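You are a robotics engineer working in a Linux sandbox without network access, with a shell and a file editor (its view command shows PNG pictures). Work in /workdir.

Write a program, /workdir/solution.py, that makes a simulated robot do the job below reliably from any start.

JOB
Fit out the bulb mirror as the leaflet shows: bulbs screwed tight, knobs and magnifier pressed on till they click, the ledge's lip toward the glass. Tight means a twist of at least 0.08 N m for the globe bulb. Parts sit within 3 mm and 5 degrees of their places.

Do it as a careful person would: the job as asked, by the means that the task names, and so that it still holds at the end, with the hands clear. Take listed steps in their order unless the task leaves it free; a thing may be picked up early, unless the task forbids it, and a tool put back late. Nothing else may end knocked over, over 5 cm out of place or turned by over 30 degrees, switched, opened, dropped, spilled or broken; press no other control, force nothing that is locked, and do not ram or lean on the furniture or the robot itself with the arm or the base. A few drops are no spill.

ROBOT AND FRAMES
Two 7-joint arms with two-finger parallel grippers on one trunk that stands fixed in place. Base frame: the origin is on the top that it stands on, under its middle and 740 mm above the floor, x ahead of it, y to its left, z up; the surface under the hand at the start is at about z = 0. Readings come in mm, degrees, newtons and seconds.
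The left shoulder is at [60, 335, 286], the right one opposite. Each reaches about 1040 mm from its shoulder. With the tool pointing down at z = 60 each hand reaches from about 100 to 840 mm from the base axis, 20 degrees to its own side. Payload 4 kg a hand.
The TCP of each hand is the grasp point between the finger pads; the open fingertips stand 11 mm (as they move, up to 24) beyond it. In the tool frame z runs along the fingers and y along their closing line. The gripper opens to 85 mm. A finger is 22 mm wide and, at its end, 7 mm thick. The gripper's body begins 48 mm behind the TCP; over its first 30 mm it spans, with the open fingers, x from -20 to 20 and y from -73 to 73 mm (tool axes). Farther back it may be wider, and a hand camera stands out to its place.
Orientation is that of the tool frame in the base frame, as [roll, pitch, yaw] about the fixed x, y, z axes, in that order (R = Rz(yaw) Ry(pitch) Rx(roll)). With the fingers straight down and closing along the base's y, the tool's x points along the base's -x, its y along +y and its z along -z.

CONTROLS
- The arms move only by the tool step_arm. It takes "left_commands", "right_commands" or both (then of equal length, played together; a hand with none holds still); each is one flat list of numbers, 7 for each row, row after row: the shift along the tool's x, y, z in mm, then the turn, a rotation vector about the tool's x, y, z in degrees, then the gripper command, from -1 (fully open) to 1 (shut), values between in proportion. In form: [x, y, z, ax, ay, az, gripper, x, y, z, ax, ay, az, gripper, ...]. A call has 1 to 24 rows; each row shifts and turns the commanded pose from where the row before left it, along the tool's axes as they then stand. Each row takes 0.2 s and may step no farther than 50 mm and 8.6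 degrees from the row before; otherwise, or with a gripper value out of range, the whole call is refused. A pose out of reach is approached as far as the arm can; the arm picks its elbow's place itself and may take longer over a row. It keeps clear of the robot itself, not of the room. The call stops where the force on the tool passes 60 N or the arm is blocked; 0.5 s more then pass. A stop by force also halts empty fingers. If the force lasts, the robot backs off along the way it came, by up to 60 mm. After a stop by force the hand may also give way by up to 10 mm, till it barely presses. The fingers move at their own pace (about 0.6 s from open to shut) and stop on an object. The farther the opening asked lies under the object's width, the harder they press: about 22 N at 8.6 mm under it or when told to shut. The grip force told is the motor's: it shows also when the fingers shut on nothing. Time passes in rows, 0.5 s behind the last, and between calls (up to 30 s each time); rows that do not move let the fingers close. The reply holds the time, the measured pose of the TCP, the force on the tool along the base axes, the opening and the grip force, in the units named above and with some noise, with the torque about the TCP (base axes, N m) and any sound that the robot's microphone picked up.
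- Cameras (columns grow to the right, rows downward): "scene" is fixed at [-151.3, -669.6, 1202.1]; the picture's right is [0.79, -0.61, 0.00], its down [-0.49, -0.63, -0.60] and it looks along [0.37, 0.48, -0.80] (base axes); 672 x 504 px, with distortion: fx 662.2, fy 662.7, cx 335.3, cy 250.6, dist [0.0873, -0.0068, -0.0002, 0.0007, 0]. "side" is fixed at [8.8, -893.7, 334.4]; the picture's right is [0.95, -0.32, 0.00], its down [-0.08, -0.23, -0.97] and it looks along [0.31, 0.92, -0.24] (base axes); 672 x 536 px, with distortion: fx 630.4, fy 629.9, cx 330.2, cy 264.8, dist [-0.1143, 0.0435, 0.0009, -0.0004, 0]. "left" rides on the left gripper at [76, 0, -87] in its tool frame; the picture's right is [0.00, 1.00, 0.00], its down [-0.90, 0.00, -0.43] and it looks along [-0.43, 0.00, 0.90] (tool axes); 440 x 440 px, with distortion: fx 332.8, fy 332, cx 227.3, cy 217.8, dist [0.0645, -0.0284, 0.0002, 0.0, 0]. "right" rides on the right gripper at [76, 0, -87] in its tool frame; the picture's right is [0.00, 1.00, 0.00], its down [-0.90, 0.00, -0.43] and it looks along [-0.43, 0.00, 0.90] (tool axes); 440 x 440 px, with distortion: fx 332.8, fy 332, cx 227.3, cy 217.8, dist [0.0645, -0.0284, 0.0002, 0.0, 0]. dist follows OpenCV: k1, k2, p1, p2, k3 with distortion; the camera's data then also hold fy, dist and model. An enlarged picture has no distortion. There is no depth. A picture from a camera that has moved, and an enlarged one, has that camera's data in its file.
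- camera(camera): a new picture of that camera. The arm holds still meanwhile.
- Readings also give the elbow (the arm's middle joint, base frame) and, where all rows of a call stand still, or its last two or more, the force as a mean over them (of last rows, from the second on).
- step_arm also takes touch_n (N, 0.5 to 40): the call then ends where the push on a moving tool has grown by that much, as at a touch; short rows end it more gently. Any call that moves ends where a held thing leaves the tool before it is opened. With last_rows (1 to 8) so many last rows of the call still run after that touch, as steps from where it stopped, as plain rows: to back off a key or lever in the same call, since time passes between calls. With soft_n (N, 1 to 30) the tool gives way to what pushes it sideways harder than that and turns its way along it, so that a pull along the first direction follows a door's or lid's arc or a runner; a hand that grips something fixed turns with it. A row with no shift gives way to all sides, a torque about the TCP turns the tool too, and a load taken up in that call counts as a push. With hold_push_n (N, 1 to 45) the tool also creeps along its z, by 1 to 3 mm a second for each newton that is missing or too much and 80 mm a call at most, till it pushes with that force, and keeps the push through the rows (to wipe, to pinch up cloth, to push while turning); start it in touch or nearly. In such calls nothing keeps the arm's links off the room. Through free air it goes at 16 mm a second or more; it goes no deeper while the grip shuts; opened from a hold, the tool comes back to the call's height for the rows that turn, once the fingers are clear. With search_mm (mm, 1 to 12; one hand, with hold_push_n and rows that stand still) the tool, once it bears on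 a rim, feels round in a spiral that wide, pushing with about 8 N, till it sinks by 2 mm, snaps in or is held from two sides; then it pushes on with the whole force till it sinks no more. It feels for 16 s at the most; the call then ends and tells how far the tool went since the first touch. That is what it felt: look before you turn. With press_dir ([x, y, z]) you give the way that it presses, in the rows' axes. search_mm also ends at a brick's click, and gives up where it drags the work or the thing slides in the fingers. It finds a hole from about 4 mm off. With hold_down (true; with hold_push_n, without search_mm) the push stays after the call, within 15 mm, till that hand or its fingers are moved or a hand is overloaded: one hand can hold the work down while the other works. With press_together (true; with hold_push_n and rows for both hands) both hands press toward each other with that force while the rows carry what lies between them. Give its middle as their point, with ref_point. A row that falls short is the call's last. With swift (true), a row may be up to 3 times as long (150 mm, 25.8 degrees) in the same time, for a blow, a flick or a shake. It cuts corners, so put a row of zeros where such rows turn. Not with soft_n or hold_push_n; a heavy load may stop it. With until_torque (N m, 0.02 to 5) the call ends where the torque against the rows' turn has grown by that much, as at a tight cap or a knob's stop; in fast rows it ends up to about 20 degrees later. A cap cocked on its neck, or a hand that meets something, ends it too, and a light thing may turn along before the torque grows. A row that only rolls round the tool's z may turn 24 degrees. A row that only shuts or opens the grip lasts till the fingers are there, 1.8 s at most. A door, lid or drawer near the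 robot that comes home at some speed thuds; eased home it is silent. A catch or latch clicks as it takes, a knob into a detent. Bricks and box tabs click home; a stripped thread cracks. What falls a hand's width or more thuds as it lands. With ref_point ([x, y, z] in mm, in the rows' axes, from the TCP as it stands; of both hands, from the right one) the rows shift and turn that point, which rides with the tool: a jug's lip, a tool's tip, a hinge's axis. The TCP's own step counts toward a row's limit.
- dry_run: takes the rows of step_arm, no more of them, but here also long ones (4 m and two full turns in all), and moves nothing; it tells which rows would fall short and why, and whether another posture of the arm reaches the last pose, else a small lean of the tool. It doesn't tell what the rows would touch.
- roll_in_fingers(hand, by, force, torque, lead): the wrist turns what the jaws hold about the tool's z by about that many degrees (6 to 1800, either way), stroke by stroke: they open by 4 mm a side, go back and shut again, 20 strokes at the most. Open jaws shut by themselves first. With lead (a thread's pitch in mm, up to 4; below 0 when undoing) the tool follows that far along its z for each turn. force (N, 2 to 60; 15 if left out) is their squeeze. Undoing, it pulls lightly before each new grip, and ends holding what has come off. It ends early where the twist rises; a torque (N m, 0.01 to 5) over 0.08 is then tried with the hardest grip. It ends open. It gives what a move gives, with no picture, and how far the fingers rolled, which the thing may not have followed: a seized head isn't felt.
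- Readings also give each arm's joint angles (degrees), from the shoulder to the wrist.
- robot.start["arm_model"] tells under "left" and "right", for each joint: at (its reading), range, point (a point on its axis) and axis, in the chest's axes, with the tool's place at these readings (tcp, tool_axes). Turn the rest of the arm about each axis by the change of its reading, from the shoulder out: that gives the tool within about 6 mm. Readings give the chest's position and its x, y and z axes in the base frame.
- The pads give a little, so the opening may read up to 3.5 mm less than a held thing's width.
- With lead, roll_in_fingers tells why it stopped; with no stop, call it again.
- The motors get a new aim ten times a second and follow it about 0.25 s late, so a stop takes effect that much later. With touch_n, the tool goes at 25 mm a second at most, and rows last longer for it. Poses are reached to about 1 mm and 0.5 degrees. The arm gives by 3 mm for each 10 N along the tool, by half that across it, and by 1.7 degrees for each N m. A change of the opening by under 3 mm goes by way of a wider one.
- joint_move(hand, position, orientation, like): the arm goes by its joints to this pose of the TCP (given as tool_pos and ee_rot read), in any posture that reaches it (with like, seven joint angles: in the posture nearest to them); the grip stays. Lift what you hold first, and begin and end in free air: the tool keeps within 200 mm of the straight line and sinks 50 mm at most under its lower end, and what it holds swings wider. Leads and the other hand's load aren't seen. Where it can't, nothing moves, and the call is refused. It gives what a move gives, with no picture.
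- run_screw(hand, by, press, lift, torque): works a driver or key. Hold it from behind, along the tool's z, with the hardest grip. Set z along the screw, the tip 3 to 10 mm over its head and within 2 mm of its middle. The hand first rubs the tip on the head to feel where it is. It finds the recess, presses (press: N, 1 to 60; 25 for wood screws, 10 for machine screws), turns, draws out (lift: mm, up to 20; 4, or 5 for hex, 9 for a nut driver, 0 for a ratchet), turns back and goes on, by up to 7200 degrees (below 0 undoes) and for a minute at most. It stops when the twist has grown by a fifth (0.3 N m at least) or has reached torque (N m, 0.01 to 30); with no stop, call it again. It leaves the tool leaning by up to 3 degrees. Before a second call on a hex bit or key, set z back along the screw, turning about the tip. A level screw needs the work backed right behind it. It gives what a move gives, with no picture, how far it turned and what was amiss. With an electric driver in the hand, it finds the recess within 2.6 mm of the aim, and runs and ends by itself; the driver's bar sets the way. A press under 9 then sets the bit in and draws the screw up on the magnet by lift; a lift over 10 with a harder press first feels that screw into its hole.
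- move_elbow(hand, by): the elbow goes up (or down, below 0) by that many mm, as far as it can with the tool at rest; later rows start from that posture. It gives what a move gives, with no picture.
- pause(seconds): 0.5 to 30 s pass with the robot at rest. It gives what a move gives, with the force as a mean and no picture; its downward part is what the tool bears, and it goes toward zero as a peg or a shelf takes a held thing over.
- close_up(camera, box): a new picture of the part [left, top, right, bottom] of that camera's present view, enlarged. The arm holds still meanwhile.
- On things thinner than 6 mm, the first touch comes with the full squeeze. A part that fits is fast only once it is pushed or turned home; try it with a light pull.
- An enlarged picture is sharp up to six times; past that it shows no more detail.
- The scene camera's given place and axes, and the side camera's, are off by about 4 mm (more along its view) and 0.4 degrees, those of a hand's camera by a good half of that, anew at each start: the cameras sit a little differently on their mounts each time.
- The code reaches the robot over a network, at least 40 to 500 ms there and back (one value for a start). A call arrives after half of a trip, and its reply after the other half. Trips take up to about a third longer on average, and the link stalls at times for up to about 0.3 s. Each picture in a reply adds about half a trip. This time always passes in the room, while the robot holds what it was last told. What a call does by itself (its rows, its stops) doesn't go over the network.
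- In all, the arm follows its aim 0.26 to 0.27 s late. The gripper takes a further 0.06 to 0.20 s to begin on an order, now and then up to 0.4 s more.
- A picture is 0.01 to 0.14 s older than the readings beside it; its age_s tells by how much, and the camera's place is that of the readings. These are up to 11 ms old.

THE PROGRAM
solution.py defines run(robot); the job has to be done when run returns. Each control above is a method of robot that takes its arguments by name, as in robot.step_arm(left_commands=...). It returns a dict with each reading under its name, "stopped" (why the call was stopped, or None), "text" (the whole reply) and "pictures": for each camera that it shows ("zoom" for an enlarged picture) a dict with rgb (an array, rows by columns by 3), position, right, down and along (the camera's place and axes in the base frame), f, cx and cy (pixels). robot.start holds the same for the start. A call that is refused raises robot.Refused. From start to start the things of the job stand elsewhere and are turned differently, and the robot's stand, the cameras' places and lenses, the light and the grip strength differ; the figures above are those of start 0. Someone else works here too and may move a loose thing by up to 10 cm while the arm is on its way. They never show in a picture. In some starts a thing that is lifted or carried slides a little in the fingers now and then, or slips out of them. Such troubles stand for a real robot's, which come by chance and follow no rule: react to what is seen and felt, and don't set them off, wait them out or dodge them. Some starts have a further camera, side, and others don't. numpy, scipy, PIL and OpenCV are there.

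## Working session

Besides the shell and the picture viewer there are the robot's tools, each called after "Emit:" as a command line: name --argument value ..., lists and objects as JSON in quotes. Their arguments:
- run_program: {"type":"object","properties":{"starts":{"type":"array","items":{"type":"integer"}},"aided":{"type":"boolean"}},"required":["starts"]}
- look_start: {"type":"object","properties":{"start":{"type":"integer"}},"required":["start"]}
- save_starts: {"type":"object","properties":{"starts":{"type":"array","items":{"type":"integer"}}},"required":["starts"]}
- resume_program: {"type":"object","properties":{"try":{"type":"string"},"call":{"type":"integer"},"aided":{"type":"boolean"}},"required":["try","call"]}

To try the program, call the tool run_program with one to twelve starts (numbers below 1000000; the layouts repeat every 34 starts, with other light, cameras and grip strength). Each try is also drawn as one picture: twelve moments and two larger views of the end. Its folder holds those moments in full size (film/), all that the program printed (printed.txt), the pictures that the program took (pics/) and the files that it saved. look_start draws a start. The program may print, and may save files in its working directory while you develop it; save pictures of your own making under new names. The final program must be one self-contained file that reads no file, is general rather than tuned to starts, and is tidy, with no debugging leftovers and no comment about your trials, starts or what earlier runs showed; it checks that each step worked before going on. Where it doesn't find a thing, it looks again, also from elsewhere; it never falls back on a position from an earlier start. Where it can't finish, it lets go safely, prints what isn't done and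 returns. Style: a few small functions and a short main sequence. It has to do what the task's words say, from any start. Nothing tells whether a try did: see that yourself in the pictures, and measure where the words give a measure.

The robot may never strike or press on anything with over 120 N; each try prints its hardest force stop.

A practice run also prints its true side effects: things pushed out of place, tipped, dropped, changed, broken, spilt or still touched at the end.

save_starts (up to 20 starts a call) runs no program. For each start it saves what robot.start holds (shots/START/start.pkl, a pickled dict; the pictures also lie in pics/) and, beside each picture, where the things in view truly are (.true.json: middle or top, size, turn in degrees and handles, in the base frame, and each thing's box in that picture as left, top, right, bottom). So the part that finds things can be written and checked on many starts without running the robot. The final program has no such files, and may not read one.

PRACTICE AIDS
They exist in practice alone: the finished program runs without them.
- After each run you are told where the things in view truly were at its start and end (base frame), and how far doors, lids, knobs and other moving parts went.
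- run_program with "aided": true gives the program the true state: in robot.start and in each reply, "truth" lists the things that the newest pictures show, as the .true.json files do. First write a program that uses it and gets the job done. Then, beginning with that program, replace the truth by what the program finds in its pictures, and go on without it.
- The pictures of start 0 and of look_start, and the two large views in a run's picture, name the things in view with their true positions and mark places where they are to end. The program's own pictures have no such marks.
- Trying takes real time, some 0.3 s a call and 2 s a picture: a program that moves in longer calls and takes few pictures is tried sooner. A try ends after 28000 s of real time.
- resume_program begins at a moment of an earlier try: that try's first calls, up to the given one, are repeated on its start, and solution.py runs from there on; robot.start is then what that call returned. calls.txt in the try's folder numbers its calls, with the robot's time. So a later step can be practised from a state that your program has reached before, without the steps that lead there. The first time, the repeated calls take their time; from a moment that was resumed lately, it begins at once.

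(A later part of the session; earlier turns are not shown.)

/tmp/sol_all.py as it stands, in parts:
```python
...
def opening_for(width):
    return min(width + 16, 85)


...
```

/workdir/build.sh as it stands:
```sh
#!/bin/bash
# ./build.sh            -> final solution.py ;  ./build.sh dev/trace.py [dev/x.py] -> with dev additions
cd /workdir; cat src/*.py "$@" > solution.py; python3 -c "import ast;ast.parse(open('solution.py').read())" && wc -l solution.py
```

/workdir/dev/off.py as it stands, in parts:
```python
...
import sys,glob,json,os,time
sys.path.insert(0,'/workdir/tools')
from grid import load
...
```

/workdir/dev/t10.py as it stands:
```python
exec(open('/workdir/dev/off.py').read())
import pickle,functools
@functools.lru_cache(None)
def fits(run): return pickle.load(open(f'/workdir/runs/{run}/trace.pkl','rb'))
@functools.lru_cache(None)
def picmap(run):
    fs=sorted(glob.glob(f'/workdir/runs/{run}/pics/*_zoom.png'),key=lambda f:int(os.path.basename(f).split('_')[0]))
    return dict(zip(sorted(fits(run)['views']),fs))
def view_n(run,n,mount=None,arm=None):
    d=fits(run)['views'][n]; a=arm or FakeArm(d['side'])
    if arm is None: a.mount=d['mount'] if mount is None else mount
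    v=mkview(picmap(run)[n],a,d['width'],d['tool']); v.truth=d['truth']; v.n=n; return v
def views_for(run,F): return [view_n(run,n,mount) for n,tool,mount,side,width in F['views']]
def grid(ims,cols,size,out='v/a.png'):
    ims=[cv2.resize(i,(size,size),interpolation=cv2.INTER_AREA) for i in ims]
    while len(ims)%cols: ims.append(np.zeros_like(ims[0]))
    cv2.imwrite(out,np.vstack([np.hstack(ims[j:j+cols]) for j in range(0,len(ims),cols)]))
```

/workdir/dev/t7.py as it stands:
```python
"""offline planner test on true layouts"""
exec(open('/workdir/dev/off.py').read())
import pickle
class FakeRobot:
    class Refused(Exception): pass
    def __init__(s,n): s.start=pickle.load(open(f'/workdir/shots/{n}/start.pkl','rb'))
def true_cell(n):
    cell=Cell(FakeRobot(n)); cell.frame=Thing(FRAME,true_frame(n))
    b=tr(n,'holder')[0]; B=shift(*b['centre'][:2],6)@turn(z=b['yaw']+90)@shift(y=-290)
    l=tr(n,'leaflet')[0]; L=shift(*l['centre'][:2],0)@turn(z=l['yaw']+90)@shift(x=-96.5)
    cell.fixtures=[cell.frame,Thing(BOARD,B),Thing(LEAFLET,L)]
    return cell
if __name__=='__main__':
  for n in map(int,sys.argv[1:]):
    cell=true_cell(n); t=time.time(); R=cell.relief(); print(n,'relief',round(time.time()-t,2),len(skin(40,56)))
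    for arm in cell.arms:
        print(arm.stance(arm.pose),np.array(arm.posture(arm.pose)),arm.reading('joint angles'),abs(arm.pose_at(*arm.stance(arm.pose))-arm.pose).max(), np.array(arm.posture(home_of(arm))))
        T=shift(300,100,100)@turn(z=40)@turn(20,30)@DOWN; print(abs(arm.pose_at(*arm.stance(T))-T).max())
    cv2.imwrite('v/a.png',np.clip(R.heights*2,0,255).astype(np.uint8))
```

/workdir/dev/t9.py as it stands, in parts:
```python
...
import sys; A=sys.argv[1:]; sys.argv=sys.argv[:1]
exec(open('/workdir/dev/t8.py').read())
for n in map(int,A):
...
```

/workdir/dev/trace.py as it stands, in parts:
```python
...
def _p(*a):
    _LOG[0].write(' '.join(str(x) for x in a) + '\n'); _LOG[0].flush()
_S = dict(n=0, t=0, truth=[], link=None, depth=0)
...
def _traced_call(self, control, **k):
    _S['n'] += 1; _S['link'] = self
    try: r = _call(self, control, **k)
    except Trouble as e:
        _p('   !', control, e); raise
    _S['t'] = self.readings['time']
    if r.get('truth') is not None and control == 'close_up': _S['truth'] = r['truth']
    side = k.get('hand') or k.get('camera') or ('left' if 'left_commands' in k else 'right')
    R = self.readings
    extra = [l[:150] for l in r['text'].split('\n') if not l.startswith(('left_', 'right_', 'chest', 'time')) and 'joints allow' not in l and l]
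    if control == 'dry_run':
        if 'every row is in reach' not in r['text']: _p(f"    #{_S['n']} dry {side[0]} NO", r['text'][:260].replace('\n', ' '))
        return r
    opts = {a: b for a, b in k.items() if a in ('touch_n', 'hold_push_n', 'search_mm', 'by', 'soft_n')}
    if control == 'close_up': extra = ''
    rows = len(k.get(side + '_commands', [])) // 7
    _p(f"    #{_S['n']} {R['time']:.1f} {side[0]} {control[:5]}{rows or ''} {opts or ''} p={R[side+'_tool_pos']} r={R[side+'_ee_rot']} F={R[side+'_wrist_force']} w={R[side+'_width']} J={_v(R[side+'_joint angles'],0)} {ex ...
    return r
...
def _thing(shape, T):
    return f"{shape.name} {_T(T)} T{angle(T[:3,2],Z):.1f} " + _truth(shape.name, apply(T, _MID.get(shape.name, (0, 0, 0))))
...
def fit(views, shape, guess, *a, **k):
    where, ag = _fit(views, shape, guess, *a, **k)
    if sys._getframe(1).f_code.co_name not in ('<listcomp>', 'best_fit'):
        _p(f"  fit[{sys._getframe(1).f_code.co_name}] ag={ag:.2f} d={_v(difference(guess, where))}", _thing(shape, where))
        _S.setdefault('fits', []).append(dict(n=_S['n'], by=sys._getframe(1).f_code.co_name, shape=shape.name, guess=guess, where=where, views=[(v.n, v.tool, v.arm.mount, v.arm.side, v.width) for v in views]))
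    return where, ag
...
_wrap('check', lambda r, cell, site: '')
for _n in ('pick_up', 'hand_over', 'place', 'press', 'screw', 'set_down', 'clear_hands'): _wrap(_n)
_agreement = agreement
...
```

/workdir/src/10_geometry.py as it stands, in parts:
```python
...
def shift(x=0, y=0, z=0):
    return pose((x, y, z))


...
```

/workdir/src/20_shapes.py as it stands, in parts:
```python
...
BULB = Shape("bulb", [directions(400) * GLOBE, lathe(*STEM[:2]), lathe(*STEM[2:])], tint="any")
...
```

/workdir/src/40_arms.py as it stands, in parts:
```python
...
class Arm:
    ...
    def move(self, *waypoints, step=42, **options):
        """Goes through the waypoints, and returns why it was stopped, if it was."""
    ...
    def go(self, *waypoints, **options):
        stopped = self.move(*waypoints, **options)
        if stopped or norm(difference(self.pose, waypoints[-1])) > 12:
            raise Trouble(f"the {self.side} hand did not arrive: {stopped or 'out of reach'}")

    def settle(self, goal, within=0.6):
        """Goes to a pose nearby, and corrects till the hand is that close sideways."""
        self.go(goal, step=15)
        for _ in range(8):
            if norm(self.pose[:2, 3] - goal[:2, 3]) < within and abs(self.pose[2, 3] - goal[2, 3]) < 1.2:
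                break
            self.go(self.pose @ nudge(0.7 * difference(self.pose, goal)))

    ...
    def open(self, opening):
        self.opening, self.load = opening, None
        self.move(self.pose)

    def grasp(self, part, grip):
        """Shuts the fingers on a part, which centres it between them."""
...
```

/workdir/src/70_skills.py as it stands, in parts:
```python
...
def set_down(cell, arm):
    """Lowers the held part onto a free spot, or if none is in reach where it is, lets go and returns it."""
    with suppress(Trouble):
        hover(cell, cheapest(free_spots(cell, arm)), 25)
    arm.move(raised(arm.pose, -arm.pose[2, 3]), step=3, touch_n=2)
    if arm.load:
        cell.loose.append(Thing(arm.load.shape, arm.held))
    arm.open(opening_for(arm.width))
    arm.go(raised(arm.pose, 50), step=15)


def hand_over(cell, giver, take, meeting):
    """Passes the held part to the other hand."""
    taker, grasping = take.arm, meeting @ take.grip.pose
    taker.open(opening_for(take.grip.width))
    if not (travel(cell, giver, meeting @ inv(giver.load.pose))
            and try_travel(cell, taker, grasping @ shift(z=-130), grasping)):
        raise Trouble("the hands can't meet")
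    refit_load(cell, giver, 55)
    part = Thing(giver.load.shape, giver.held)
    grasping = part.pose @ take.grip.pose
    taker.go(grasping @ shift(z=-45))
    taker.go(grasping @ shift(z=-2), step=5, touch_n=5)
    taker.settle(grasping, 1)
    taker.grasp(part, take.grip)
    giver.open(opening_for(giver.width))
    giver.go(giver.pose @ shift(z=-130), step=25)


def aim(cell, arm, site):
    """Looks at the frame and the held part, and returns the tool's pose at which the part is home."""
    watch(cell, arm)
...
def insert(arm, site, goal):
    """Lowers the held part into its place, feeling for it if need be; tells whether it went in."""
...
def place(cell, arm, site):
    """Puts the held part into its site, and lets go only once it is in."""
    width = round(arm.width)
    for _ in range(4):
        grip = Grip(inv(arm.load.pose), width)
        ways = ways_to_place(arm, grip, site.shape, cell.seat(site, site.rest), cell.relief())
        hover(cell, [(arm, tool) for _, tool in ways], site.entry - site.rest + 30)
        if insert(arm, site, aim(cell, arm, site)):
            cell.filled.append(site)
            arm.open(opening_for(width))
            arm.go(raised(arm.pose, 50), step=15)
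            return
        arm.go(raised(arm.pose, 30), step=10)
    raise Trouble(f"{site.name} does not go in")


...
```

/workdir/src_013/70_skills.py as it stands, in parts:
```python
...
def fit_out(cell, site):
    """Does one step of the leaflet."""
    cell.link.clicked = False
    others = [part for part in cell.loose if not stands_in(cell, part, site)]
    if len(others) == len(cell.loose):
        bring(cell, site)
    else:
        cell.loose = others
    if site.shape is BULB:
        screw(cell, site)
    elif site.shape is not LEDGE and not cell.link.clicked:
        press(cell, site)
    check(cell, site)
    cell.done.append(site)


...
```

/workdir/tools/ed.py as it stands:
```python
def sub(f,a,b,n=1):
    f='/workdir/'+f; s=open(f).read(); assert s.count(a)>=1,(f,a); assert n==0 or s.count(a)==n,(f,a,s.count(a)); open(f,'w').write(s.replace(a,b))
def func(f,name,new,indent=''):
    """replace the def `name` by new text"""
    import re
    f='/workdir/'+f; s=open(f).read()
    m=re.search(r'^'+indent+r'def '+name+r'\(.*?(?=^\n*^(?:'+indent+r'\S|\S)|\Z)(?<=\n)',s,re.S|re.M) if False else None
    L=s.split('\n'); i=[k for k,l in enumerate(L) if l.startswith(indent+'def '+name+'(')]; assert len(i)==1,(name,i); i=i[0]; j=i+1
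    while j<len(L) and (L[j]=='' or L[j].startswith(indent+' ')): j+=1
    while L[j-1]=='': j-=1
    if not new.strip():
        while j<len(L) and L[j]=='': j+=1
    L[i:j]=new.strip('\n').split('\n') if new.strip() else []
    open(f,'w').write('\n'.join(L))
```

```bash
cd /workdir; cat > /tmp/e.py <<'EOF'
import sys; sys.path.insert(0,'/workdir/tools')
from ed import *
f='src/70_skills.py'
sub(f,'''    taker.go(grasping @ shift(z=-45))
    taker.go(grasping @ shift(z=-2), step=5, touch_n=5)
    taker.settle(grasping, 1)
    taker.grasp(part, take.grip)
    giver.open(opening_for(giver.width))
    giver.go(giver.pose @ shift(z=-130), step=25)
''','''    try:
        taker.go(grasping @ shift(z=-45))
        taker.go(grasping @ shift(z=-2), step=5, touch_n=5)
        taker.settle(grasping, 1)
        taker.grasp(part, take.grip)
        giver.open(opening_for(giver.width))
    finally:
        empty = giver if taker.load else taker
        empty.move(empty.pose @ shift(z=-130), step=25)
''')
sub(f,'step=3, touch_n=2)','step=3, touch_n=3)')
sub(f,'''    """Lowers the held part onto a free spot, or if none is in reach where it is, lets go and returns it."""''','''    """Lowers the held part onto a free spot, or where it is if there is none in reach, and lets go."""''')
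sub('dev/t8.py','cell.done.append','cell.filled.append')
sub('dev/t8.py','//20','//30')
EOF
python3 /tmp/e.py
cat > dev/fast.py <<'EOF'


# ======== dev: no screwing, few attempts
ATTEMPTS = 5
def screw(cell, site): _p('(screw skipped)')
_check = check
def check(cell, site):
    if site.shape is not BULB: _check(cell, site)
EOF
python3 - <<'EOF'
import sys; sys.path.insert(0,'/workdir/tools')
from ed import *
sub('dev/trace.py',"for _n in ('pick_up',","for _n in ('watch', 'pick_up',")
sub('dev/trace.py',"_thing(shape, where))\n        _S.setdefault('fits'","_thing(shape, where))\n        _S.setdefault('fits'")
sub('dev/trace.py',"l[:150]","l[:110]")
sub('dev/trace.py',"w={R[side+'_width']}","M={R[side+'_wrist_torque']} w={R[side+'_width']}")
EOF
(python3 dev/t8.py 0 3 4 5 8 14 > /tmp/o1 2>&1 &  python3 dev/t8.py 21 24 27 29 31 1 > /tmp/o2 2>&1; wait); cat /tmp/o1 /tmp/o2
```

```text
0: lR1.5/0>H45 kR2.7/20 kR0.8/0 mR2.1/10 bL0.6/0 bL1.7/10 bL0.3/0 bL0.4/0 bL0.7/0 bL0.1/0 33 s
3: lR2.6/20>MOVE kR2.2/10 kR1.5/10 mR0.1/0 bR1.7/10 bR2.4/10(screw 90 1.3) bL0.3/0(screw 60 1.2) bL0.1/0 bL0.3/0 bL0.0/0 28 s
4: lR2.2/20>MOVE kL1.1/0 kR1.3/10 mR1.0/0 bR0.7/0 bR1.3/0 bL0.1/0 bL1.3/0 bL0.9/0(screw 90 1.3) bL1.2/0 32 s
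5: lL1.0/0>H45 kR1.5/10 kR0.4/0 mR0.5/0 bR5.5/20(screw 60 1.2) bL2.0/10(screw 90 1.2) bL1.1/10 bL0.0/0 bL0.2/0 bL13.5/42 31 s
8: lR1.4/10>H40 kL3.1/10 kR0.4/0 mR0.5/0 bR0.8/0 bR1.9/10 bR0.4/0 bL0.6/0 bL0.5/0 [b FAIL [69.  8. 21.]](screw 90 1.4) 38 s
14: lR2.8/20>MOVE kR1.0/0 kR0.7/0 mL1.0/0 bR0.7/0 bR1.2/0 bR2.1/10 bL0.8/0(screw 20 3.4) bL0.4/0(screw 90 1.3) bL0.3/0(screw 90 1.3) 31 s
21: lL4.4/20>MOVE kL1.0/0 kR0.6/0 mL2.3/10 bR0.8/0 bR1.1/0 bL0.9/0 bR0.6/0 bL0.6/0 bL0.7/0 31 s
24: lR1.5/0>H45 kL1.8/0 kR0.4/0 mR0.7/0 bR1.6/0 bR2.6/10 bL1.8/10 bR1.2/0 bL0.4/0 bR6.3/3 28 s
27: lL1.0/0>H45 kL3.1/20 kR0.5/0 mR1.5/10 bL1.1/10 bL1.1/10 bL0.1/0 bL0.3/0 bL0.3/0 bR7.2/25 31 s
29: lL1.7/0>H48 kR1.8/0 kR0.7/0 mR0.2/0 bR0.6/0 bL1.1/10 bL0.7/0 bR5.0/33 bL12.6/37 bL6.4/26 29 s
31: lR0.6/0>H48 kL1.5/0 kR1.2/0 mR0.1/0 bR1.0/0 bR1.0/0 bL0.9/0 bL1.0/0 bL0.8/0(screw 90 1.3) bL1.2/0 32 s
1: lR3.9/0>H48 kL4.3/20 kL1.0/0 mR0.1/0 bR3.4/20 bL4.8/30(screw 90 1.4) bL0.3/0 bL0.3/0 bL4.7/41 bR7.3/11 27 s
```

```bash
cd /workdir; ./build.sh dev/trace.py dev/fast.py
```

```text
1334 solution.py
```

Emit:
run_program --starts '[11,31,3,0,5,8,29,27]' --aided true

```text
start 11: the program ran to its end; ended at 935 s after 493 calls; force stops 0; side effects: none; picture: runs/014_start11/film.png
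truly, at the start (base frame, mm): bulb mirror frame middle [300.0, 7.0, 29.0], turned 8.0 degrees; phone ledge middle [336.0, -337.0, 13.0], turned 82.0 degrees; globe bulb middle [164.0, 266.0, 41.0], turned 100.0 degrees; globe bulb middle [324.0, 466.0, 41.0], turned 126.0 degrees; globe bulb middle [178.0, 463.0, 41.0], turned -61.0 degrees; globe bulb middle [451.0, 444.0, 41.0], turned -128.0 degrees; globe bulb middle [282.0, 218.0, 41.0], turned -177.0 degrees; globe bulb middle [432.0, 295.0, 41.0], turned 59.0 degrees; dimmer knob middle [451.0, -294.0, 16.0], turned -169.0 degrees; dimmer knob middle [176.0, -250.0, 16.0], turned 115.0 degrees; round magnifier middle [270.0, -329.0, 15.0], turned 156.0 degrees; dressing table light button middle [688.0, -380.0, 363.0], slid to -0.0 (shut 0.0, open 3.0); bulb mirror leaflet middle [593.0, 55.0, 133.0], turned -90.0 degrees; bulb holder middle [313.0, 345.0, 17.0], turned -90.0 degrees; blue work board middle [313.0, 55.0, 8.0], turned -90.0 degrees; ceiling light button middle [688.0, -440.0, 363.0], slid to -0.0 (shut 0.0, open 3.0)
truly, at the end (base frame, mm): bulb mirror frame middle [300.0, 7.0, 29.0], turned 7.0 degrees; phone ledge middle [313.0, -91.0, 47.0], turned 8.0 degrees; globe bulb middle [433.0, -46.0, 68.0], turned 91.0 degrees; globe bulb middle [423.0, 33.0, 68.0], turned 88.0 degrees; globe bulb middle [412.0, 113.0, 68.0], turned 140.0 degrees; globe bulb middle [175.0, 1.0, 68.0], turned -128.0 degrees; globe bulb middle [185.0, -78.0, 68.0], turned -94.0 degrees; globe bulb middle [164.0, 80.0, 68.0], turned -24.0 degrees; dimmer knob middle [239.0, -106.0, 52.0], turned -116.0 degrees; dimmer knob middle [388.0, -86.0, 52.0], turned 77.0 degrees; round magnifier middle [346.0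, 84.0, 51.0], turned 128.0 degrees; bulb holder middle [313.0, 345.0, 17.0], turned -90.0 degrees; ceiling light button middle [688.0, -440.0, 363.0], slid to -0.0 (shut 0.0, open 3.0); dressing table light button middle [688.0, -380.0, 363.0], slid to -0.0 (shut 0.0, open 3.0)
truly, parts that move: dressing table light button slides from 0 (shut) to 3 (open) mm: -0 at the start, -0 to -0 on the way, -0 at the end; ceiling light button slides from 0 (shut) to 3 (open) mm: -0 at the start, -0 to -0 on the way, -0 at the end
[934] The mirror is fitted out.

start 31: the program ran to its end; ended at 1219 s after 578 calls; force stops 0; side effects: none; picture: runs/014_start31/film.png
truly, at the start (base frame, mm): bulb mirror frame middle [358.0, -95.0, 29.0], turned -90.0 degrees; phone ledge middle [450.0, -493.0, 13.0], turned -112.0 degrees; globe bulb middle [287.0, 233.0, 45.0], turned -90.0 degrees; globe bulb middle [224.0, 246.0, 41.0], turned -4.0 degrees; globe bulb middle [436.0, 305.0, 41.0], turned 107.0 degrees; globe bulb middle [317.0, 322.0, 41.0], turned -79.0 degrees; globe bulb middle [363.0, 233.0, 45.0], turned -55.0 degrees; globe bulb middle [506.0, 251.0, 41.0], turned 89.0 degrees; dimmer knob middle [199.0, -292.0, 16.0], turned 37.0 degrees; dimmer knob middle [529.0, -470.0, 16.0], turned 20.0 degrees; round magnifier middle [350.0, -474.0, 15.0], turned -27.0 degrees; bulb mirror leaflet middle [643.0, -95.0, 133.0], turned -90.0 degrees; bulb holder middle [363.0, 195.0, 17.0], turned -90.0 degrees; blue work board middle [363.0, -95.0, 8.0], turned -90.0 degrees
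truly, at the end (base frame, mm): bulb mirror frame middle [358.0, -95.0, 29.0], turned -90.0 degrees; phone ledge middle [259.0, -95.0, 47.0], turned -90.0 degrees; globe bulb middle [288.0, -219.0, 68.0], turned -132.0 degrees; globe bulb middle [368.0, -220.0, 68.0], turned 56.0 degrees; globe bulb middle [369.0, 30.0, 68.0], turned 46.0 degrees; globe bulb middle [449.0, 30.0, 68.0], turned -139.0 degrees; globe bulb middle [448.0, -220.0, 68.0], turned -10.0 degrees; globe bulb middle [289.0, 31.0, 68.0], turned 163.0 degrees; dimmer knob middle [255.0, -19.0, 52.0], turned 89.0 degrees; dimmer knob middle [254.0, -169.0, 52.0], turned 94.0 degrees; round magnifier middle [428.0, -150.0, 51.0], turned 109.0 degrees; bulb holder middle [363.0, 195.0, 17.0], turned -90.0 degrees
[153] Looking again, as no ledge is to be seen that a hand can take.
[1219] The mirror is fitted out.

start 3: the program ran to its end; ended at 915 s after 423 calls; force stops 0; side effects: none; picture: runs/014_start3/film.png
truly, at the start (base frame, mm): bulb mirror frame middle [279.0, -71.0, 29.0], turned 26.0 degrees; phone ledge middle [208.0, -448.0, 13.0], turned 109.0 degrees; globe bulb middle [408.0, 381.0, 41.0], turned 48.0 degrees; globe bulb middle [322.0, 159.0, 41.0], turned -79.0 degrees; globe bulb middle [211.0, 194.0, 41.0], turned -54.0 degrees; globe bulb middle [244.0, 264.0, 41.0], turned 98.0 degrees; globe bulb middle [414.0, 166.0, 41.0], turned 172.0 degrees; globe bulb middle [516.0, 222.0, 41.0], turned 1.0 degrees; dimmer knob middle [362.0, -316.0, 16.0], turned 92.0 degrees; dimmer knob middle [542.0, -287.0, 14.0], turned -88.0 degrees; round magnifier middle [409.0, -407.0, 15.0], turned 164.0 degrees; bulb holder middle [363.0, 245.0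, 17.0], turned -90.0 degrees; bulb mirror leaflet middle [643.0, -45.0, 133.0], turned -90.0 degrees; blue work board middle [363.0, -45.0, 8.0], turned -90.0 degrees
truly, at the end (base frame, mm): bulb mirror frame middle [279.0, -71.0, 29.0], turned 26.0 degrees; phone ledge middle [208.0, -448.0, 13.0], turned 109.0 degrees; globe bulb middle [408.0, 381.0, 41.0], turned 48.0 degrees; globe bulb middle [322.0, 159.0, 41.0], turned -79.0 degrees; globe bulb middle [211.0, 194.0, 41.0], turned -54.0 degrees; globe bulb middle [244.0, 264.0, 41.0], turned 98.0 degrees; globe bulb middle [414.0, 166.0, 41.0], turned 172.0 degrees; globe bulb middle [516.0, 222.0, 41.0], turned 1.0 degrees; dimmer knob middle [362.0, -316.0, 16.0], turned 92.0 degrees; dimmer knob middle [542.0, -287.0, 14.0], turned -88.0 degrees; round magnifier middle [409.0, -407.0, 15.0], turned 164.0 degrees; bulb holder middle [363.0, 245.0, 17.0], turned -90.0 degrees
[188] Looking again, as no ledge is to be seen that a hand can take.
[366] Looking again, as no ledge is to be seen that a hand can take.
[543] Looking again, as no ledge is to be seen that a hand can take.
[724] Looking again, as no ledge is to be seen that a hand can take.
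[907] Looking again, as no ledge is to be seen that a hand can take.
[915] Not done: the ledge, the left knob, the right knob, the magnifier, bulb 1, bulb 2, bulb 3, bulb 4, bulb 5, bulb 6.

start 0: the program ran to its end; ended at 1266 s after 637 calls; force stops 0; side effects: none; picture: runs/014_start0/film.png
truly, at the start (base frame, mm): bulb mirror frame middle [260.0, -94.0, 28.0], turned -12.0 degrees; phone ledge middle [402.0, -296.0, 9.0], turned 71.0 degrees; globe bulb middle [349.0, 361.0, 41.0], turned -129.0 degrees; globe bulb middle [364.0, 140.0, 41.0], turned 34.0 degrees; globe bulb middle [240.0, 125.0, 41.0], turned -134.0 degrees; globe bulb middle [478.0, 379.0, 41.0], turned -36.0 degrees; globe bulb middle [280.0, 347.0, 41.0], turned -169.0 degrees; globe bulb middle [495.0, 197.0, 41.0], turned -168.0 degrees; dimmer knob middle [344.0, -294.0, 16.0], turned -110.0 degrees; dimmer knob middle [349.0, -433.0, 16.0], turned -90.0 degrees; round magnifier middle [263.0, -359.0, 15.0], turned -34.0 degrees; bulb mirror leaflet middle [643.0, -45.0, 133.0], turned -90.0 degrees; blue work board middle [350.0, -30.0, 8.0], turned -90.0 degrees; bulb holder middle [351.0, 260.0, 17.0], turned -90.0 degrees
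truly, at the end (base frame, mm): bulb mirror frame middle [260.0, -94.0, 28.0], turned -12.0 degrees; phone ledge middle [240.0, -192.0, 46.0], turned -12.0 degrees; globe bulb middle [123.0, -138.0, 65.0], turned 160.0 degrees; globe bulb middle [139.0, -59.0, 65.0], turned -53.0 degrees; globe bulb middle [368.0, -188.0, 68.0], turned 169.0 degrees; globe bulb middle [400.0, -32.0, 68.0], turned -92.0 degrees; globe bulb middle [156.0, 19.0, 66.0], turned 150.0 degrees; globe bulb middle [384.0, -110.0, 68.0], turned 134.0 degrees; dimmer knob middle [165.0, -181.0, 50.0], turned -152.0 degrees; dimmer knob middle [312.0, -211.0, 52.0], turned 39.0 degrees; round magnifier middle [328.0, -37.0, 51.0], turned -61.0 degrees; bulb holder middle [351.0, 260.0, 17.0], turned -90.0 degrees
[197] Looking again, as no ledge is to be seen that a hand can take.
[1266] The mirror is fitted out.

start 5: the program ran to its end; ended at 1445 s after 739 calls; force stops 0; side effects: none; picture: runs/014_start5/film.png
truly, at the start (base frame, mm): bulb mirror frame middle [255.0, 17.0, 28.0], turned 2.0 degrees; phone ledge middle [140.0, -211.0, 12.0], turned -122.0 degrees; globe bulb middle [251.0, 397.0, 41.0], turned -116.0 degrees; globe bulb middle [132.0, 266.0, 35.0], turned -58.0 degrees; globe bulb middle [327.0, 429.0, 41.0], turned -162.0 degrees; globe bulb middle [144.0, 235.0, 25.0], turned 75.0 degrees; globe bulb middle [440.0, 344.0, 41.0], turned -138.0 degrees; globe bulb middle [479.0, 255.0, 41.0], turned 93.0 degrees; dimmer knob middle [294.0, -277.0, 16.0], turned 78.0 degrees; dimmer knob middle [556.0, -346.0, 10.0], turned 159.0 degrees; round magnifier middle [337.0, -189.0, 15.0], turned 63.0 degrees; blue work board middle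 [313.0, 5.0, 8.0], turned -90.0 degrees; bulb mirror leaflet middle [593.0, 5.0, 133.0], turned -90.0 degrees; bulb holder middle [313.0, 295.0, 17.0], turned -90.0 degrees
truly, at the end (base frame, mm): bulb mirror frame middle [255.0, 17.0, 28.0], turned 3.0 degrees; phone ledge middle [259.0, -82.0, 46.0], turned 3.0 degrees; globe bulb middle [133.0, -58.0, 66.0], turned -143.0 degrees; globe bulb middle [383.0, -47.0, 68.0], turned -70.0 degrees; globe bulb middle [126.0, 102.0, 66.0], turned 141.0 degrees; globe bulb middle [375.0, 113.0, 68.0], turned 71.0 degrees; globe bulb middle [129.0, 22.0, 66.0], turned -76.0 degrees; globe bulb middle [379.0, 33.0, 68.0], turned -23.0 degrees; dimmer knob middle [334.0, -83.0, 52.0], turned -105.0 degrees; round magnifier middle [307.0, 90.0, 50.0], turned -10.0 degrees; bulb holder middle [313.0, 295.0, 17.0], turned -90.0 degrees; ceiling light button middle [688.0, -490.0, 363.0], slid to -0.0 (shut 0.0, open 3.0); dressing table light button middle [688.0, -430.0, 363.0], slid to -0.0 (shut 0.0, open 3.0)
truly, parts that move: ceiling light button slides from 0 (shut) to 3 (open) mm: -0 at the start, -0 to -0 on the way, -0 at the end; dressing table light button slides from 0 (shut) to 3 (open) mm: -0 at the start, -0 to -0 on the way, -0 at the end
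[958] Looking again, as no bulb is to be seen that a hand can take.
[1172] Looking again, as no hand can get there.
[1445] The mirror is fitted out.

start 8: the program ran to its end; ended at 1925 s after 905 calls; force stops 0; side effects: none; picture: runs/014_start8/film.png
truly, at the start (base frame, mm): bulb mirror frame middle [317.0, -89.0, 29.0], turned -172.0 degrees; phone ledge middle [276.0, -395.0, 13.0], turned 58.0 degrees; globe bulb middle [369.0, 302.0, 41.0], turned -98.0 degrees; globe bulb middle [314.0, 114.0, 41.0], turned -103.0 degrees; globe bulb middle [218.0, 209.0, 41.0], turned -160.0 degrees; globe bulb middle [251.0, 323.0, 41.0], turned -44.0 degrees; globe bulb middle [543.0, 155.0, 35.0], turned -36.0 degrees; globe bulb middle [81.0, 18.0, 16.0], turned -50.0 degrees; dimmer knob middle [214.0, -343.0, 16.0], turned -55.0 degrees; dimmer knob middle [421.0, -431.0, 16.0], turned 55.0 degrees; round magnifier middle [413.0, -341.0, 15.0], turned -91.0 degrees; bulb holder middle [363.0, 195.0, 17.0], turned -90.0 degrees; bulb mirror leaflet middle [643.0, -95.0, 133.0], turned -90.0 degrees; blue work board middle [363.0, -95.0, 8.0], turned -90.0 degrees; dressing table light button middle [738.0, -530.0, 363.0], slid to -0.0 (shut 0.0, open 3.0); ceiling light button middle [738.0, -590.0, 363.0], slid to -0.0 (shut 0.0, open 3.0)
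truly, at the end (base frame, mm): bulb mirror frame middle [317.0, -89.0, 29.0], turned -172.0 degrees; phone ledge middle [304.0, 9.0, 47.0], turned -172.0 degrees; globe bulb middle [442.0, -82.0, 68.0], turned -150.0 degrees; globe bulb middle [184.0, -37.0, 68.0], turned -80.0 degrees; globe bulb middle [194.0, -116.0, 68.0], turned 120.0 degrees; globe bulb middle [453.0, -162.0, 68.0], turned 8.0 degrees; globe bulb middle [431.0, -3.0, 68.0], turned -58.0 degrees; globe bulb middle [81.0, 18.0, 16.0], turned -50.0 degrees; dimmer knob middle [377.0, 24.0, 52.0], turned 13.0 degrees; dimmer knob middle [229.0, 4.0, 52.0], turned 74.0 degrees; round magnifier middle [272.0, -166.0, 51.0], turned -126.0 degrees; bulb holder middle [363.0, 195.0, 17.0], turned -90.0 degrees
truly, parts that move: dressing table light button slides from 0 (shut) to 3 (open) mm: -0 at the start, -0 to -0 on the way, -0 at the end; ceiling light button slides from 0 (shut) to 3 (open) mm: -0 at the start, -0 to -0 on the way, -0 at the end
[146] Looking again, as no ledge is to be seen that a hand can take.
[305] Looking again, as no ledge is to be seen that a hand can take.
[527] Looking again, as the ledge is no longer where it was.
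[1178] Looking again, as no hand can get there.
[1908] Looking again, as no bulb is to be seen that a hand can take.
[1925] Not done: bulb 6.

start 29: the program ran to its end; ended at 914 s after 471 calls; force stops 0; side effects: none; picture: runs/014_start29/film.png
truly, at the start (base frame, mm): bulb mirror frame middle [316.0, -52.0, 29.0], turned 161.0 degrees; phone ledge middle [187.0, -286.0, 12.0], turned 23.0 degrees; globe bulb middle [177.0, 171.0, 35.0], turned -113.0 degrees; globe bulb middle [225.0, 192.0, 22.0], turned 122.0 degrees; globe bulb middle [141.0, 251.0, 16.0], turned -15.0 degrees; globe bulb middle [501.0, 190.0, 41.0], turned 51.0 degrees; globe bulb middle [309.0, 343.0, 41.0], turned -37.0 degrees; globe bulb middle [569.0, 306.0, 15.0], turned -139.0 degrees; dimmer knob middle [360.0, -441.0, 16.0], turned 87.0 degrees; dimmer knob middle [295.0, -440.0, 16.0], turned -104.0 degrees; round magnifier middle [509.0, -405.0, 15.0], turned 12.0 degrees; bulb mirror leaflet middle [650.0, -44.0, 133.0], turned -90.0 degrees; bulb holder middle [363.0, 245.0, 17.0], turned -90.0 degrees; blue work board middle [363.0, -45.0, 8.0], turned -90.0 degrees; dressing table light button middle [738.0, -480.0, 363.0], slid to -0.0 (shut 0.0, open 3.0); ceiling light button middle [738.0, -540.0, 363.0], slid to -0.0 (shut 0.0, open 3.0)
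truly, at the end (base frame, mm): bulb mirror frame middle [316.0, -52.0, 29.0], turned 161.0 degrees; phone ledge middle [187.0, -286.0, 12.0], turned 23.0 degrees; globe bulb middle [177.0, 171.0, 35.0], turned -113.0 degrees; globe bulb middle [225.0, 192.0, 22.0], turned 122.0 degrees; globe bulb middle [141.0, 251.0, 16.0], turned -15.0 degrees; globe bulb middle [501.0, 190.0, 41.0], turned 51.0 degrees; globe bulb middle [309.0, 343.0, 41.0], turned -37.0 degrees; globe bulb middle [569.0, 306.0, 15.0], turned -139.0 degrees; dimmer knob middle [360.0, -441.0, 16.0], turned 87.0 degrees; dimmer knob middle [295.0, -440.0, 16.0], turned -104.0 degrees; round magnifier middle [509.0, -405.0, 15.0], turned 12.0 degrees; bulb holder middle [363.0, 245.0, 17.0], turned -90.0 degrees
truly, parts that move: dressing table light button slides from 0 (shut) to 3 (open) mm: -0 at the start, -0 to -0 on the way, -0 at the end; ceiling light button slides from 0 (shut) to 3 (open) mm: -0 at the start, -0 to -0 on the way, -0 at the end
[194] Looking again, as no ledge is to be seen that a hand can take.
[369] Looking again, as no ledge is to be seen that a hand can take.
[544] Looking again, as no ledge is to be seen that a hand can take.
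[728] Looking again, as no hand can get there.
[904] Looking again, as no ledge is to be seen that a hand can take.
[914] Not done: the ledge, the left knob, the right knob, the magnifier, bulb 1, bulb 2, bulb 3, bulb 4, bulb 5, bulb 6.

start 27: the program ran to its end; ended at 1468 s after 724 calls; force stops 0; side effects: none; picture: runs/014_start27/film.png
truly, at the start (base frame, mm): bulb mirror frame middle [358.0, 55.0, 29.0], turned -90.0 degrees; phone ledge middle [209.0, -190.0, 13.0], turned -86.0 degrees; globe bulb middle [268.0, 461.0, 41.0], turned 115.0 degrees; globe bulb middle [180.0, 128.0, 35.0], turned 29.0 degrees; globe bulb middle [515.0, 434.0, 41.0], turned -92.0 degrees; globe bulb middle [511.0, 350.0, 41.0], turned -19.0 degrees; globe bulb middle [113.0, 84.0, 16.0], turned -150.0 degrees; globe bulb middle [420.0, 256.0, 41.0], turned -123.0 degrees; dimmer knob middle [133.0, -260.0, 10.0], turned 120.0 degrees; dimmer knob middle [305.0, -148.0, 16.0], turned -153.0 degrees; round magnifier middle [276.0, -343.0, 15.0], turned -179.0 degrees; bulb holder middle [363.0, 345.0, 17.0], turned -90.0 degrees; bulb mirror leaflet middle [645.0, 59.0, 133.0], turned -90.0 degrees; blue work board middle [363.0, 55.0, 8.0], turned -90.0 degrees; dressing table light button middle [738.0, -380.0, 363.0], slid to -0.0 (shut 0.0, open 3.0)
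truly, at the end (base frame, mm): bulb mirror frame middle [358.0, 55.0, 29.0], turned -90.0 degrees; phone ledge middle [259.0, 55.0, 47.0], turned -90.0 degrees; globe bulb middle [448.0, 180.0, 68.0], turned -19.0 degrees; globe bulb middle [288.0, -70.0, 68.0], turned -92.0 degrees; globe bulb middle [288.0, 180.0, 68.0], turned 178.0 degrees; globe bulb middle [368.0, 180.0, 68.0], turned -125.0 degrees; globe bulb middle [448.0, -70.0, 68.0], turned -116.0 degrees; globe bulb middle [368.0, -70.0, 68.0], turned 102.0 degrees; dimmer knob middle [254.0, 130.0, 52.0], turned 31.0 degrees; dimmer knob middle [254.0, -20.0, 52.0], turned 126.0 degrees; round magnifier middle [428.0, 0.0, 51.0], turned 136.0 degrees; bulb holder middle [363.0, 345.0, 17.0], turned -90.0 degrees
truly, parts that move: dressing table light button slides from 0 (shut) to 3 (open) mm: -0 at the start, -0 to -0 on the way, -0 at the end
[328] Looking again, as the knob is no longer where it was.
[661] Looking again, as the right hand missed the knob.
[1468] The mirror is fitted out.
```

```bash
cd /workdir; cat > tools/ov.sh <<'EOF'
#!/bin/bash
# overview of a traced run
grep -v "^    #\|^  work\|^  leafl\|^  mount\|^> watch\|^> plan\|^< check\|^> check\|screw skipped\|^> inspect\|^< fit_out\|^> clear\|^> pick_up\|^> insert\|^> place" /workdir/runs/$1/log.txt | cut -c1-${2:-190}
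EOF
chmod +x tools/ov.sh; for s in 3 29; do echo == $s; tools/ov.sh 014_start$s | grep -v "^  bulb\|^  knob\|^  magn" | head -30; done; echo; for s in 31 0 8; do echo == $s; tools/ov.sh 014_start$s | grep -v "^  bulb\|^  knob\|^  magn"  | head -22; done
```

```text
== 3
> survey t=20 #4 
< survey cpu 53.3 
  frame [276.9,-66.1,39.7]z[0.00,0.00,1.00] yaw 25.6
  ledge [207.7,-447.4,9.0]z[0.94,0.33,0.03] yaw 109.3
> fit_out t=142 #74 the ledge
< inspect cpu 3.4 ledge [207.9,-447.4,8.3]z[0.94,0.33,-0.01] T90.3 true [208.0, -448.0, 13.0] yaw 109.0 T90 err [-0.1,0.7,-0.2]
< plan cpu 0.2 []
PRINT Looking again, as no ledge is to be seen that a hand can take.
> survey t=197 #87 
< survey cpu 59.8 
  frame [277.0,-66.1,39.6]z[0.00,0.00,1.00] yaw 25.6
  ledge [207.9,-447.1,9.4]z[0.94,0.33,0.04] yaw 109.3
> fit_out t=320 #157 the ledge
< inspect cpu 3.8 ledge [208.1,-447.3,8.2]z[0.94,0.33,-0.01] T90.3 true [208.0, -448.0, 13.0] yaw 109.0 T90 err [0.1,0.7,-0.3]
< plan cpu 0.2 []
PRINT Looking again, as no ledge is to be seen that a hand can take.
> survey t=375 #170 
< survey cpu 53.4 
  frame [277.0,-66.1,39.7]z[0.00,0.00,1.00] yaw 25.6
  ledge [208.4,-447.8,9.1]z[0.94,0.33,0.06] yaw 109.3
> fit_out t=497 #241 the ledge
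< inspect cpu 3.6 ledge [208.0,-447.3,7.7]z[0.94,0.33,-0.01] T90.3 true [208.0, -448.0, 13.0] yaw 109.0 T90 err [-0.0,0.8,-0.8]
< plan cpu 0.2 []
PRINT Looking again, as no ledge is to be seen that a hand can take.
> survey t=552 #254 
< survey cpu 56.9 
  frame [276.9,-66.1,39.7]z[0.00,0.00,1.00] yaw 25.6
  ledge [207.6,-447.6,9.0]z[0.94,0.33,0.02] yaw 109.5
> fit_out t=679 #326 the ledge
< inspect cpu 3.9 ledge [208.0,-447.3,7.6]z[0.94,0.33,-0.00] T90.1 true [208.0, -448.0, 13.0] yaw 109.0 T90 err [0.0,0.7,-0.9]
== 29
> survey t=19 #4 
< survey cpu 53.3 
  frame [314.0,-55.9,39.7]z[-0.00,-0.00,1.00] yaw 160.5
  ledge [187.4,-283.9,7.3]z[0.38,-0.92,-0.04] yaw 22.0
> fit_out t=149 #83 the ledge
< inspect cpu 3.1 ledge [186.8,-285.0,7.6]z[0.38,-0.93,0.04] T87.8 true [187.0, -286.0, 12.0] yaw 23.0 T87 err [-0.8,1.0,0.1]
< plan cpu 0.3 []
PRINT Looking again, as no ledge is to be seen that a hand can take.
> survey t=205 #97 
< survey cpu 59.4 
  frame [314.0,-55.9,39.7]z[-0.00,0.00,1.00] yaw 160.5
  ledge [187.5,-284.4,6.8]z[0.38,-0.92,-0.03] yaw 22.1
> fit_out t=324 #168 the ledge
< inspect cpu 3.2 ledge [186.8,-284.9,7.6]z[0.38,-0.93,0.04] T87.9 true [187.0, -286.0, 12.0] yaw 23.0 T87 err [-0.8,1.0,0.0]
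< plan cpu 0.2 []
PRINT Looking again, as no ledge is to be seen that a hand can take.
> survey t=379 #182 
< survey cpu 49.0 
  frame [314.0,-55.8,39.7]z[-0.00,0.00,1.00] yaw 160.5
  ledge [187.4,-284.8,6.3]z[0.39,-0.92,0.00] yaw 22.8
> fit_out t=499 #253 the ledge
< inspect cpu 2.9 ledge [186.7,-285.0,7.4]z[0.38,-0.93,0.04] T87.9 true [187.0, -286.0, 12.0] yaw 23.0 T87 err [-0.8,1.0,-0.1]
< plan cpu 0.2 []
PRINT Looking again, as no ledge is to be seen that a hand can take.
> survey t=555 #267 
< survey cpu 54.5 
  frame [313.9,-56.0,39.7]z[0.00,0.00,1.00] yaw 160.5
  ledge [187.3,-284.2,7.1]z[0.38,-0.92,-0.02] yaw 22.3
> fit_out t=673 #338 the ledge
< inspect cpu 2.9 ledge [186.7,-284.7,7.8]z[0.38,-0.93,0.04] T87.9 true [187.0, -286.0, 12.0] yaw 23.0 T87 err [-0.9,1.3,0.3]

== 31
> survey t=20 #4 
< survey cpu 54.3 
  frame [363.1,-93.6,39.7]z[-0.00,-0.00,1.00] yaw -90.0
> fit_out t=153 #78 the ledge
PRINT Looking again, as no ledge is to be seen that a hand can take.
> survey t=193 #83 
< survey cpu 61.7 
  frame [363.1,-93.7,39.7]z[-0.00,-0.00,1.00] yaw -90.0
  ledge [450.3,-492.3,7.7]z[-0.92,0.35,0.18] yaw -111.7
> fit_out t=335 #160 the ledge
< inspect cpu 3.8 ledge [449.8,-491.6,8.4]z[-0.93,0.37,0.02] T88.7 true [450.0, -493.0, 13.0] yaw -112.0 T90 err [-0.1,1.3,-0.1]
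< plan cpu 1.6 ['r 0.4 lean1 rel90 hand', 'r 0.4 lean1 rel90 hand']
  agreement[pick_up] 0.74 ledge [449.8,-491.6,8.4]z[-0.93,0.37,0.02] T88.7 true [450.0, -493.0, 13.0] yaw -112.0 T90 err [-0.1,1.3,-0.1]
> hand_over t=401 #178 
  fit[refit_load] ag=0.60 d=[-0.5,-1.7,0.4,-0.2,-0.0,-0.7] ledge [359.5,1.5,202.2]z[-0.73,0.14,0.66] T48.3 true [363.0, -2.0, 205.0] yaw -120.0 T50 err [-1.3,0.9,0.1]
  fit[refit_load] ag=0.67 d=[-1.0,0.6,-1.5,-0.8,0.1,0.4] ledge [253.7,-91.4,92.6]z[0.02,-0.00,1.00] T0.9 true [258.0, -93.0, 93.0] yaw -90.0 T2 err [0.2,1.6,-0.5]
  fit[refit_frame] ag=0.87 d=[-0.7,-0.2,0.5,-0.1,-0.1,0.1] frame [362.8,-93.0,40.1]z[-0.00,-0.00,1.00] T0.1 true [358.0, -95.0, 29.0] yaw -90.0 T0 err [-0.1,2.0,0.1]
< insert cpu 0.0 in=True off=[-0.6,-0.2,-0.3]
  fit[check] ag=0.55 d=[0.6,1.2,0.3,-0.3,-0.5,0.0] ledge [255.1,-93.9,47.9]z[0.00,0.01,1.00] T0.5 true [259.0, -95.0, 47.0] yaw -90.0 T0 err [0.6,1.1,0.9]
  fit[refit_frame] ag=0.87 d=[0.0,0.2,0.2,-0.0,-0.0,-0.1] frame [363.1,-93.1,40.4]z[0.00,-0.00,1.00] T0.0 true [358.0, -95.0, 29.0] yaw -90.0 T0 err [0.1,1.9,0.4]
> fit_out t=483 #223 the left knob
< inspect cpu 1.6 knob [199.2,-291.2,15.9]z[0.00,0.02,1.00] T1.1 true [199.0, -292.0, 16.0] yaw 37.0 T0 err [0.2,0.8,-0.1]
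== 0
> survey t=20 #4 
< survey cpu 54.8 
  frame [260.8,-90.0,39.6]z[-0.01,-0.00,1.00] yaw -11.7
  ledge [401.4,-296.6,10.2]z[0.94,-0.33,-0.01] yaw -109.3
> fit_out t=147 #75 the ledge
< inspect cpu 3.6 ledge [402.1,-296.8,13.7]z[-0.93,0.32,0.19] T79.2 true [402.0, -296.0, 9.0] yaw 71.0 T78 err [-0.7,-0.5,0.3]
< plan cpu 0.2 []
PRINT Looking again, as no ledge is to be seen that a hand can take.
> survey t=208 #91 
< survey cpu 59.6 
  frame [260.8,-90.2,39.7]z[-0.01,0.00,1.00] yaw -11.7
  ledge [401.4,-296.9,10.2]z[0.94,-0.33,-0.01] yaw -109.3
> fit_out t=350 #168 the ledge
< inspect cpu 3.9 ledge [402.3,-296.8,14.2]z[-0.93,0.33,0.18] T79.5 true [402.0, -296.0, 9.0] yaw 71.0 T78 err [-0.5,-0.5,0.8]
< plan cpu 0.6 ['r 12.5 lean50 rel130 hand', 'r 12.5 lean50 rel130 hand']
  agreement[pick_up] 0.26 ledge [402.3,-296.8,14.2]z[-0.93,0.33,0.18] T79.5 true [402.0, -296.0, 9.0] yaw 71.0 T78 err [-0.5,-0.5,0.8]
> hand_over t=420 #190 
  fit[refit_load] ag=0.78 d=[0.1,2.1,-1.1,3.8,-0.7,0.8] ledge [419.9,-1.2,198.3]z[0.16,0.87,0.46] T62.5 true [419.0, 2.0, 196.0] yaw 1.0 T65 err [-0.5,-1.1,-1.4]
  fit[refit_load] ag=0.59 d=[-0.9,0.5,2.2,1.6,0.1,-0.1] ledge [238.7,-198.3,95.0]z[-0.01,-0.03,1.00] T1.6 true [241.0, -194.0, 94.0] yaw -12.0 T2 err [-1.4,0.1,1.1]
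  fit[refit_frame] ag=0.88 d=[-0.1,-0.1,0.1,0.0,-0.0,-0.2] frame [260.7,-90.2,39.8]z[-0.01,0.00,1.00] T0.8 true [260.0, -94.0, 28.0] yaw -12.0 T1 err [-0.2,-1.1,0.8]
< insert cpu 0.0 in=True off=[0.1,-0.2,-0.4]
  fit[check] ag=0.75 d=[0.9,0.5,-0.9,-1.3,1.0,-0.7] ledge [239.1,-196.6,46.2]z[0.01,0.02,1.00] T1.2 true [240.0, -192.0, 46.0] yaw -12.0 T1 err [0.1,-0.2,0.1]
== 8
> survey t=20 #4 
< survey cpu 54.7 
  frame [317.1,-94.8,39.8]z[0.00,0.00,1.00] yaw -172.2
> fit_out t=146 #74 the ledge
PRINT Looking again, as no ledge is to be seen that a hand can take.
> survey t=184 #78 
< survey cpu 58.9 
  frame [317.1,-94.8,39.6]z[-0.00,0.00,1.00] yaw -172.2
> fit_out t=305 #147 the ledge
PRINT Looking again, as no ledge is to be seen that a hand can take.
> survey t=344 #151 
< survey cpu 50.0 
  frame [317.0,-94.8,39.7]z[0.00,0.00,1.00] yaw -172.2
  ledge [275.7,-395.7,8.8]z[0.84,-0.54,-0.10] yaw 57.0
> fit_out t=471 #221 the ledge
< inspect cpu 3.1 ledge [274.9,-395.4,7.8]z[0.85,-0.53,0.01] T89.4 true [276.0, -395.0, 13.0] yaw 58.0 T90 err [-1.1,-0.3,-0.7]
< plan cpu 1.1 ['r 5.3 lean9 rel80 hand', 'r 5.3 lean9 rel80 hand']
  agreement[pick_up] 0.00 ledge [274.9,-395.4,7.8]z[0.85,-0.53,0.01] T89.4 true [263.0, -442.0, 13.0] yaw 55.0 T90 err [11.9,46.7,-0.7]
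< pick_up TROUBLE the ledge is no longer where it was
PRINT Looking again, as the ledge is no longer where it was.
> survey t=534 #238 
< survey cpu 54.8 
```

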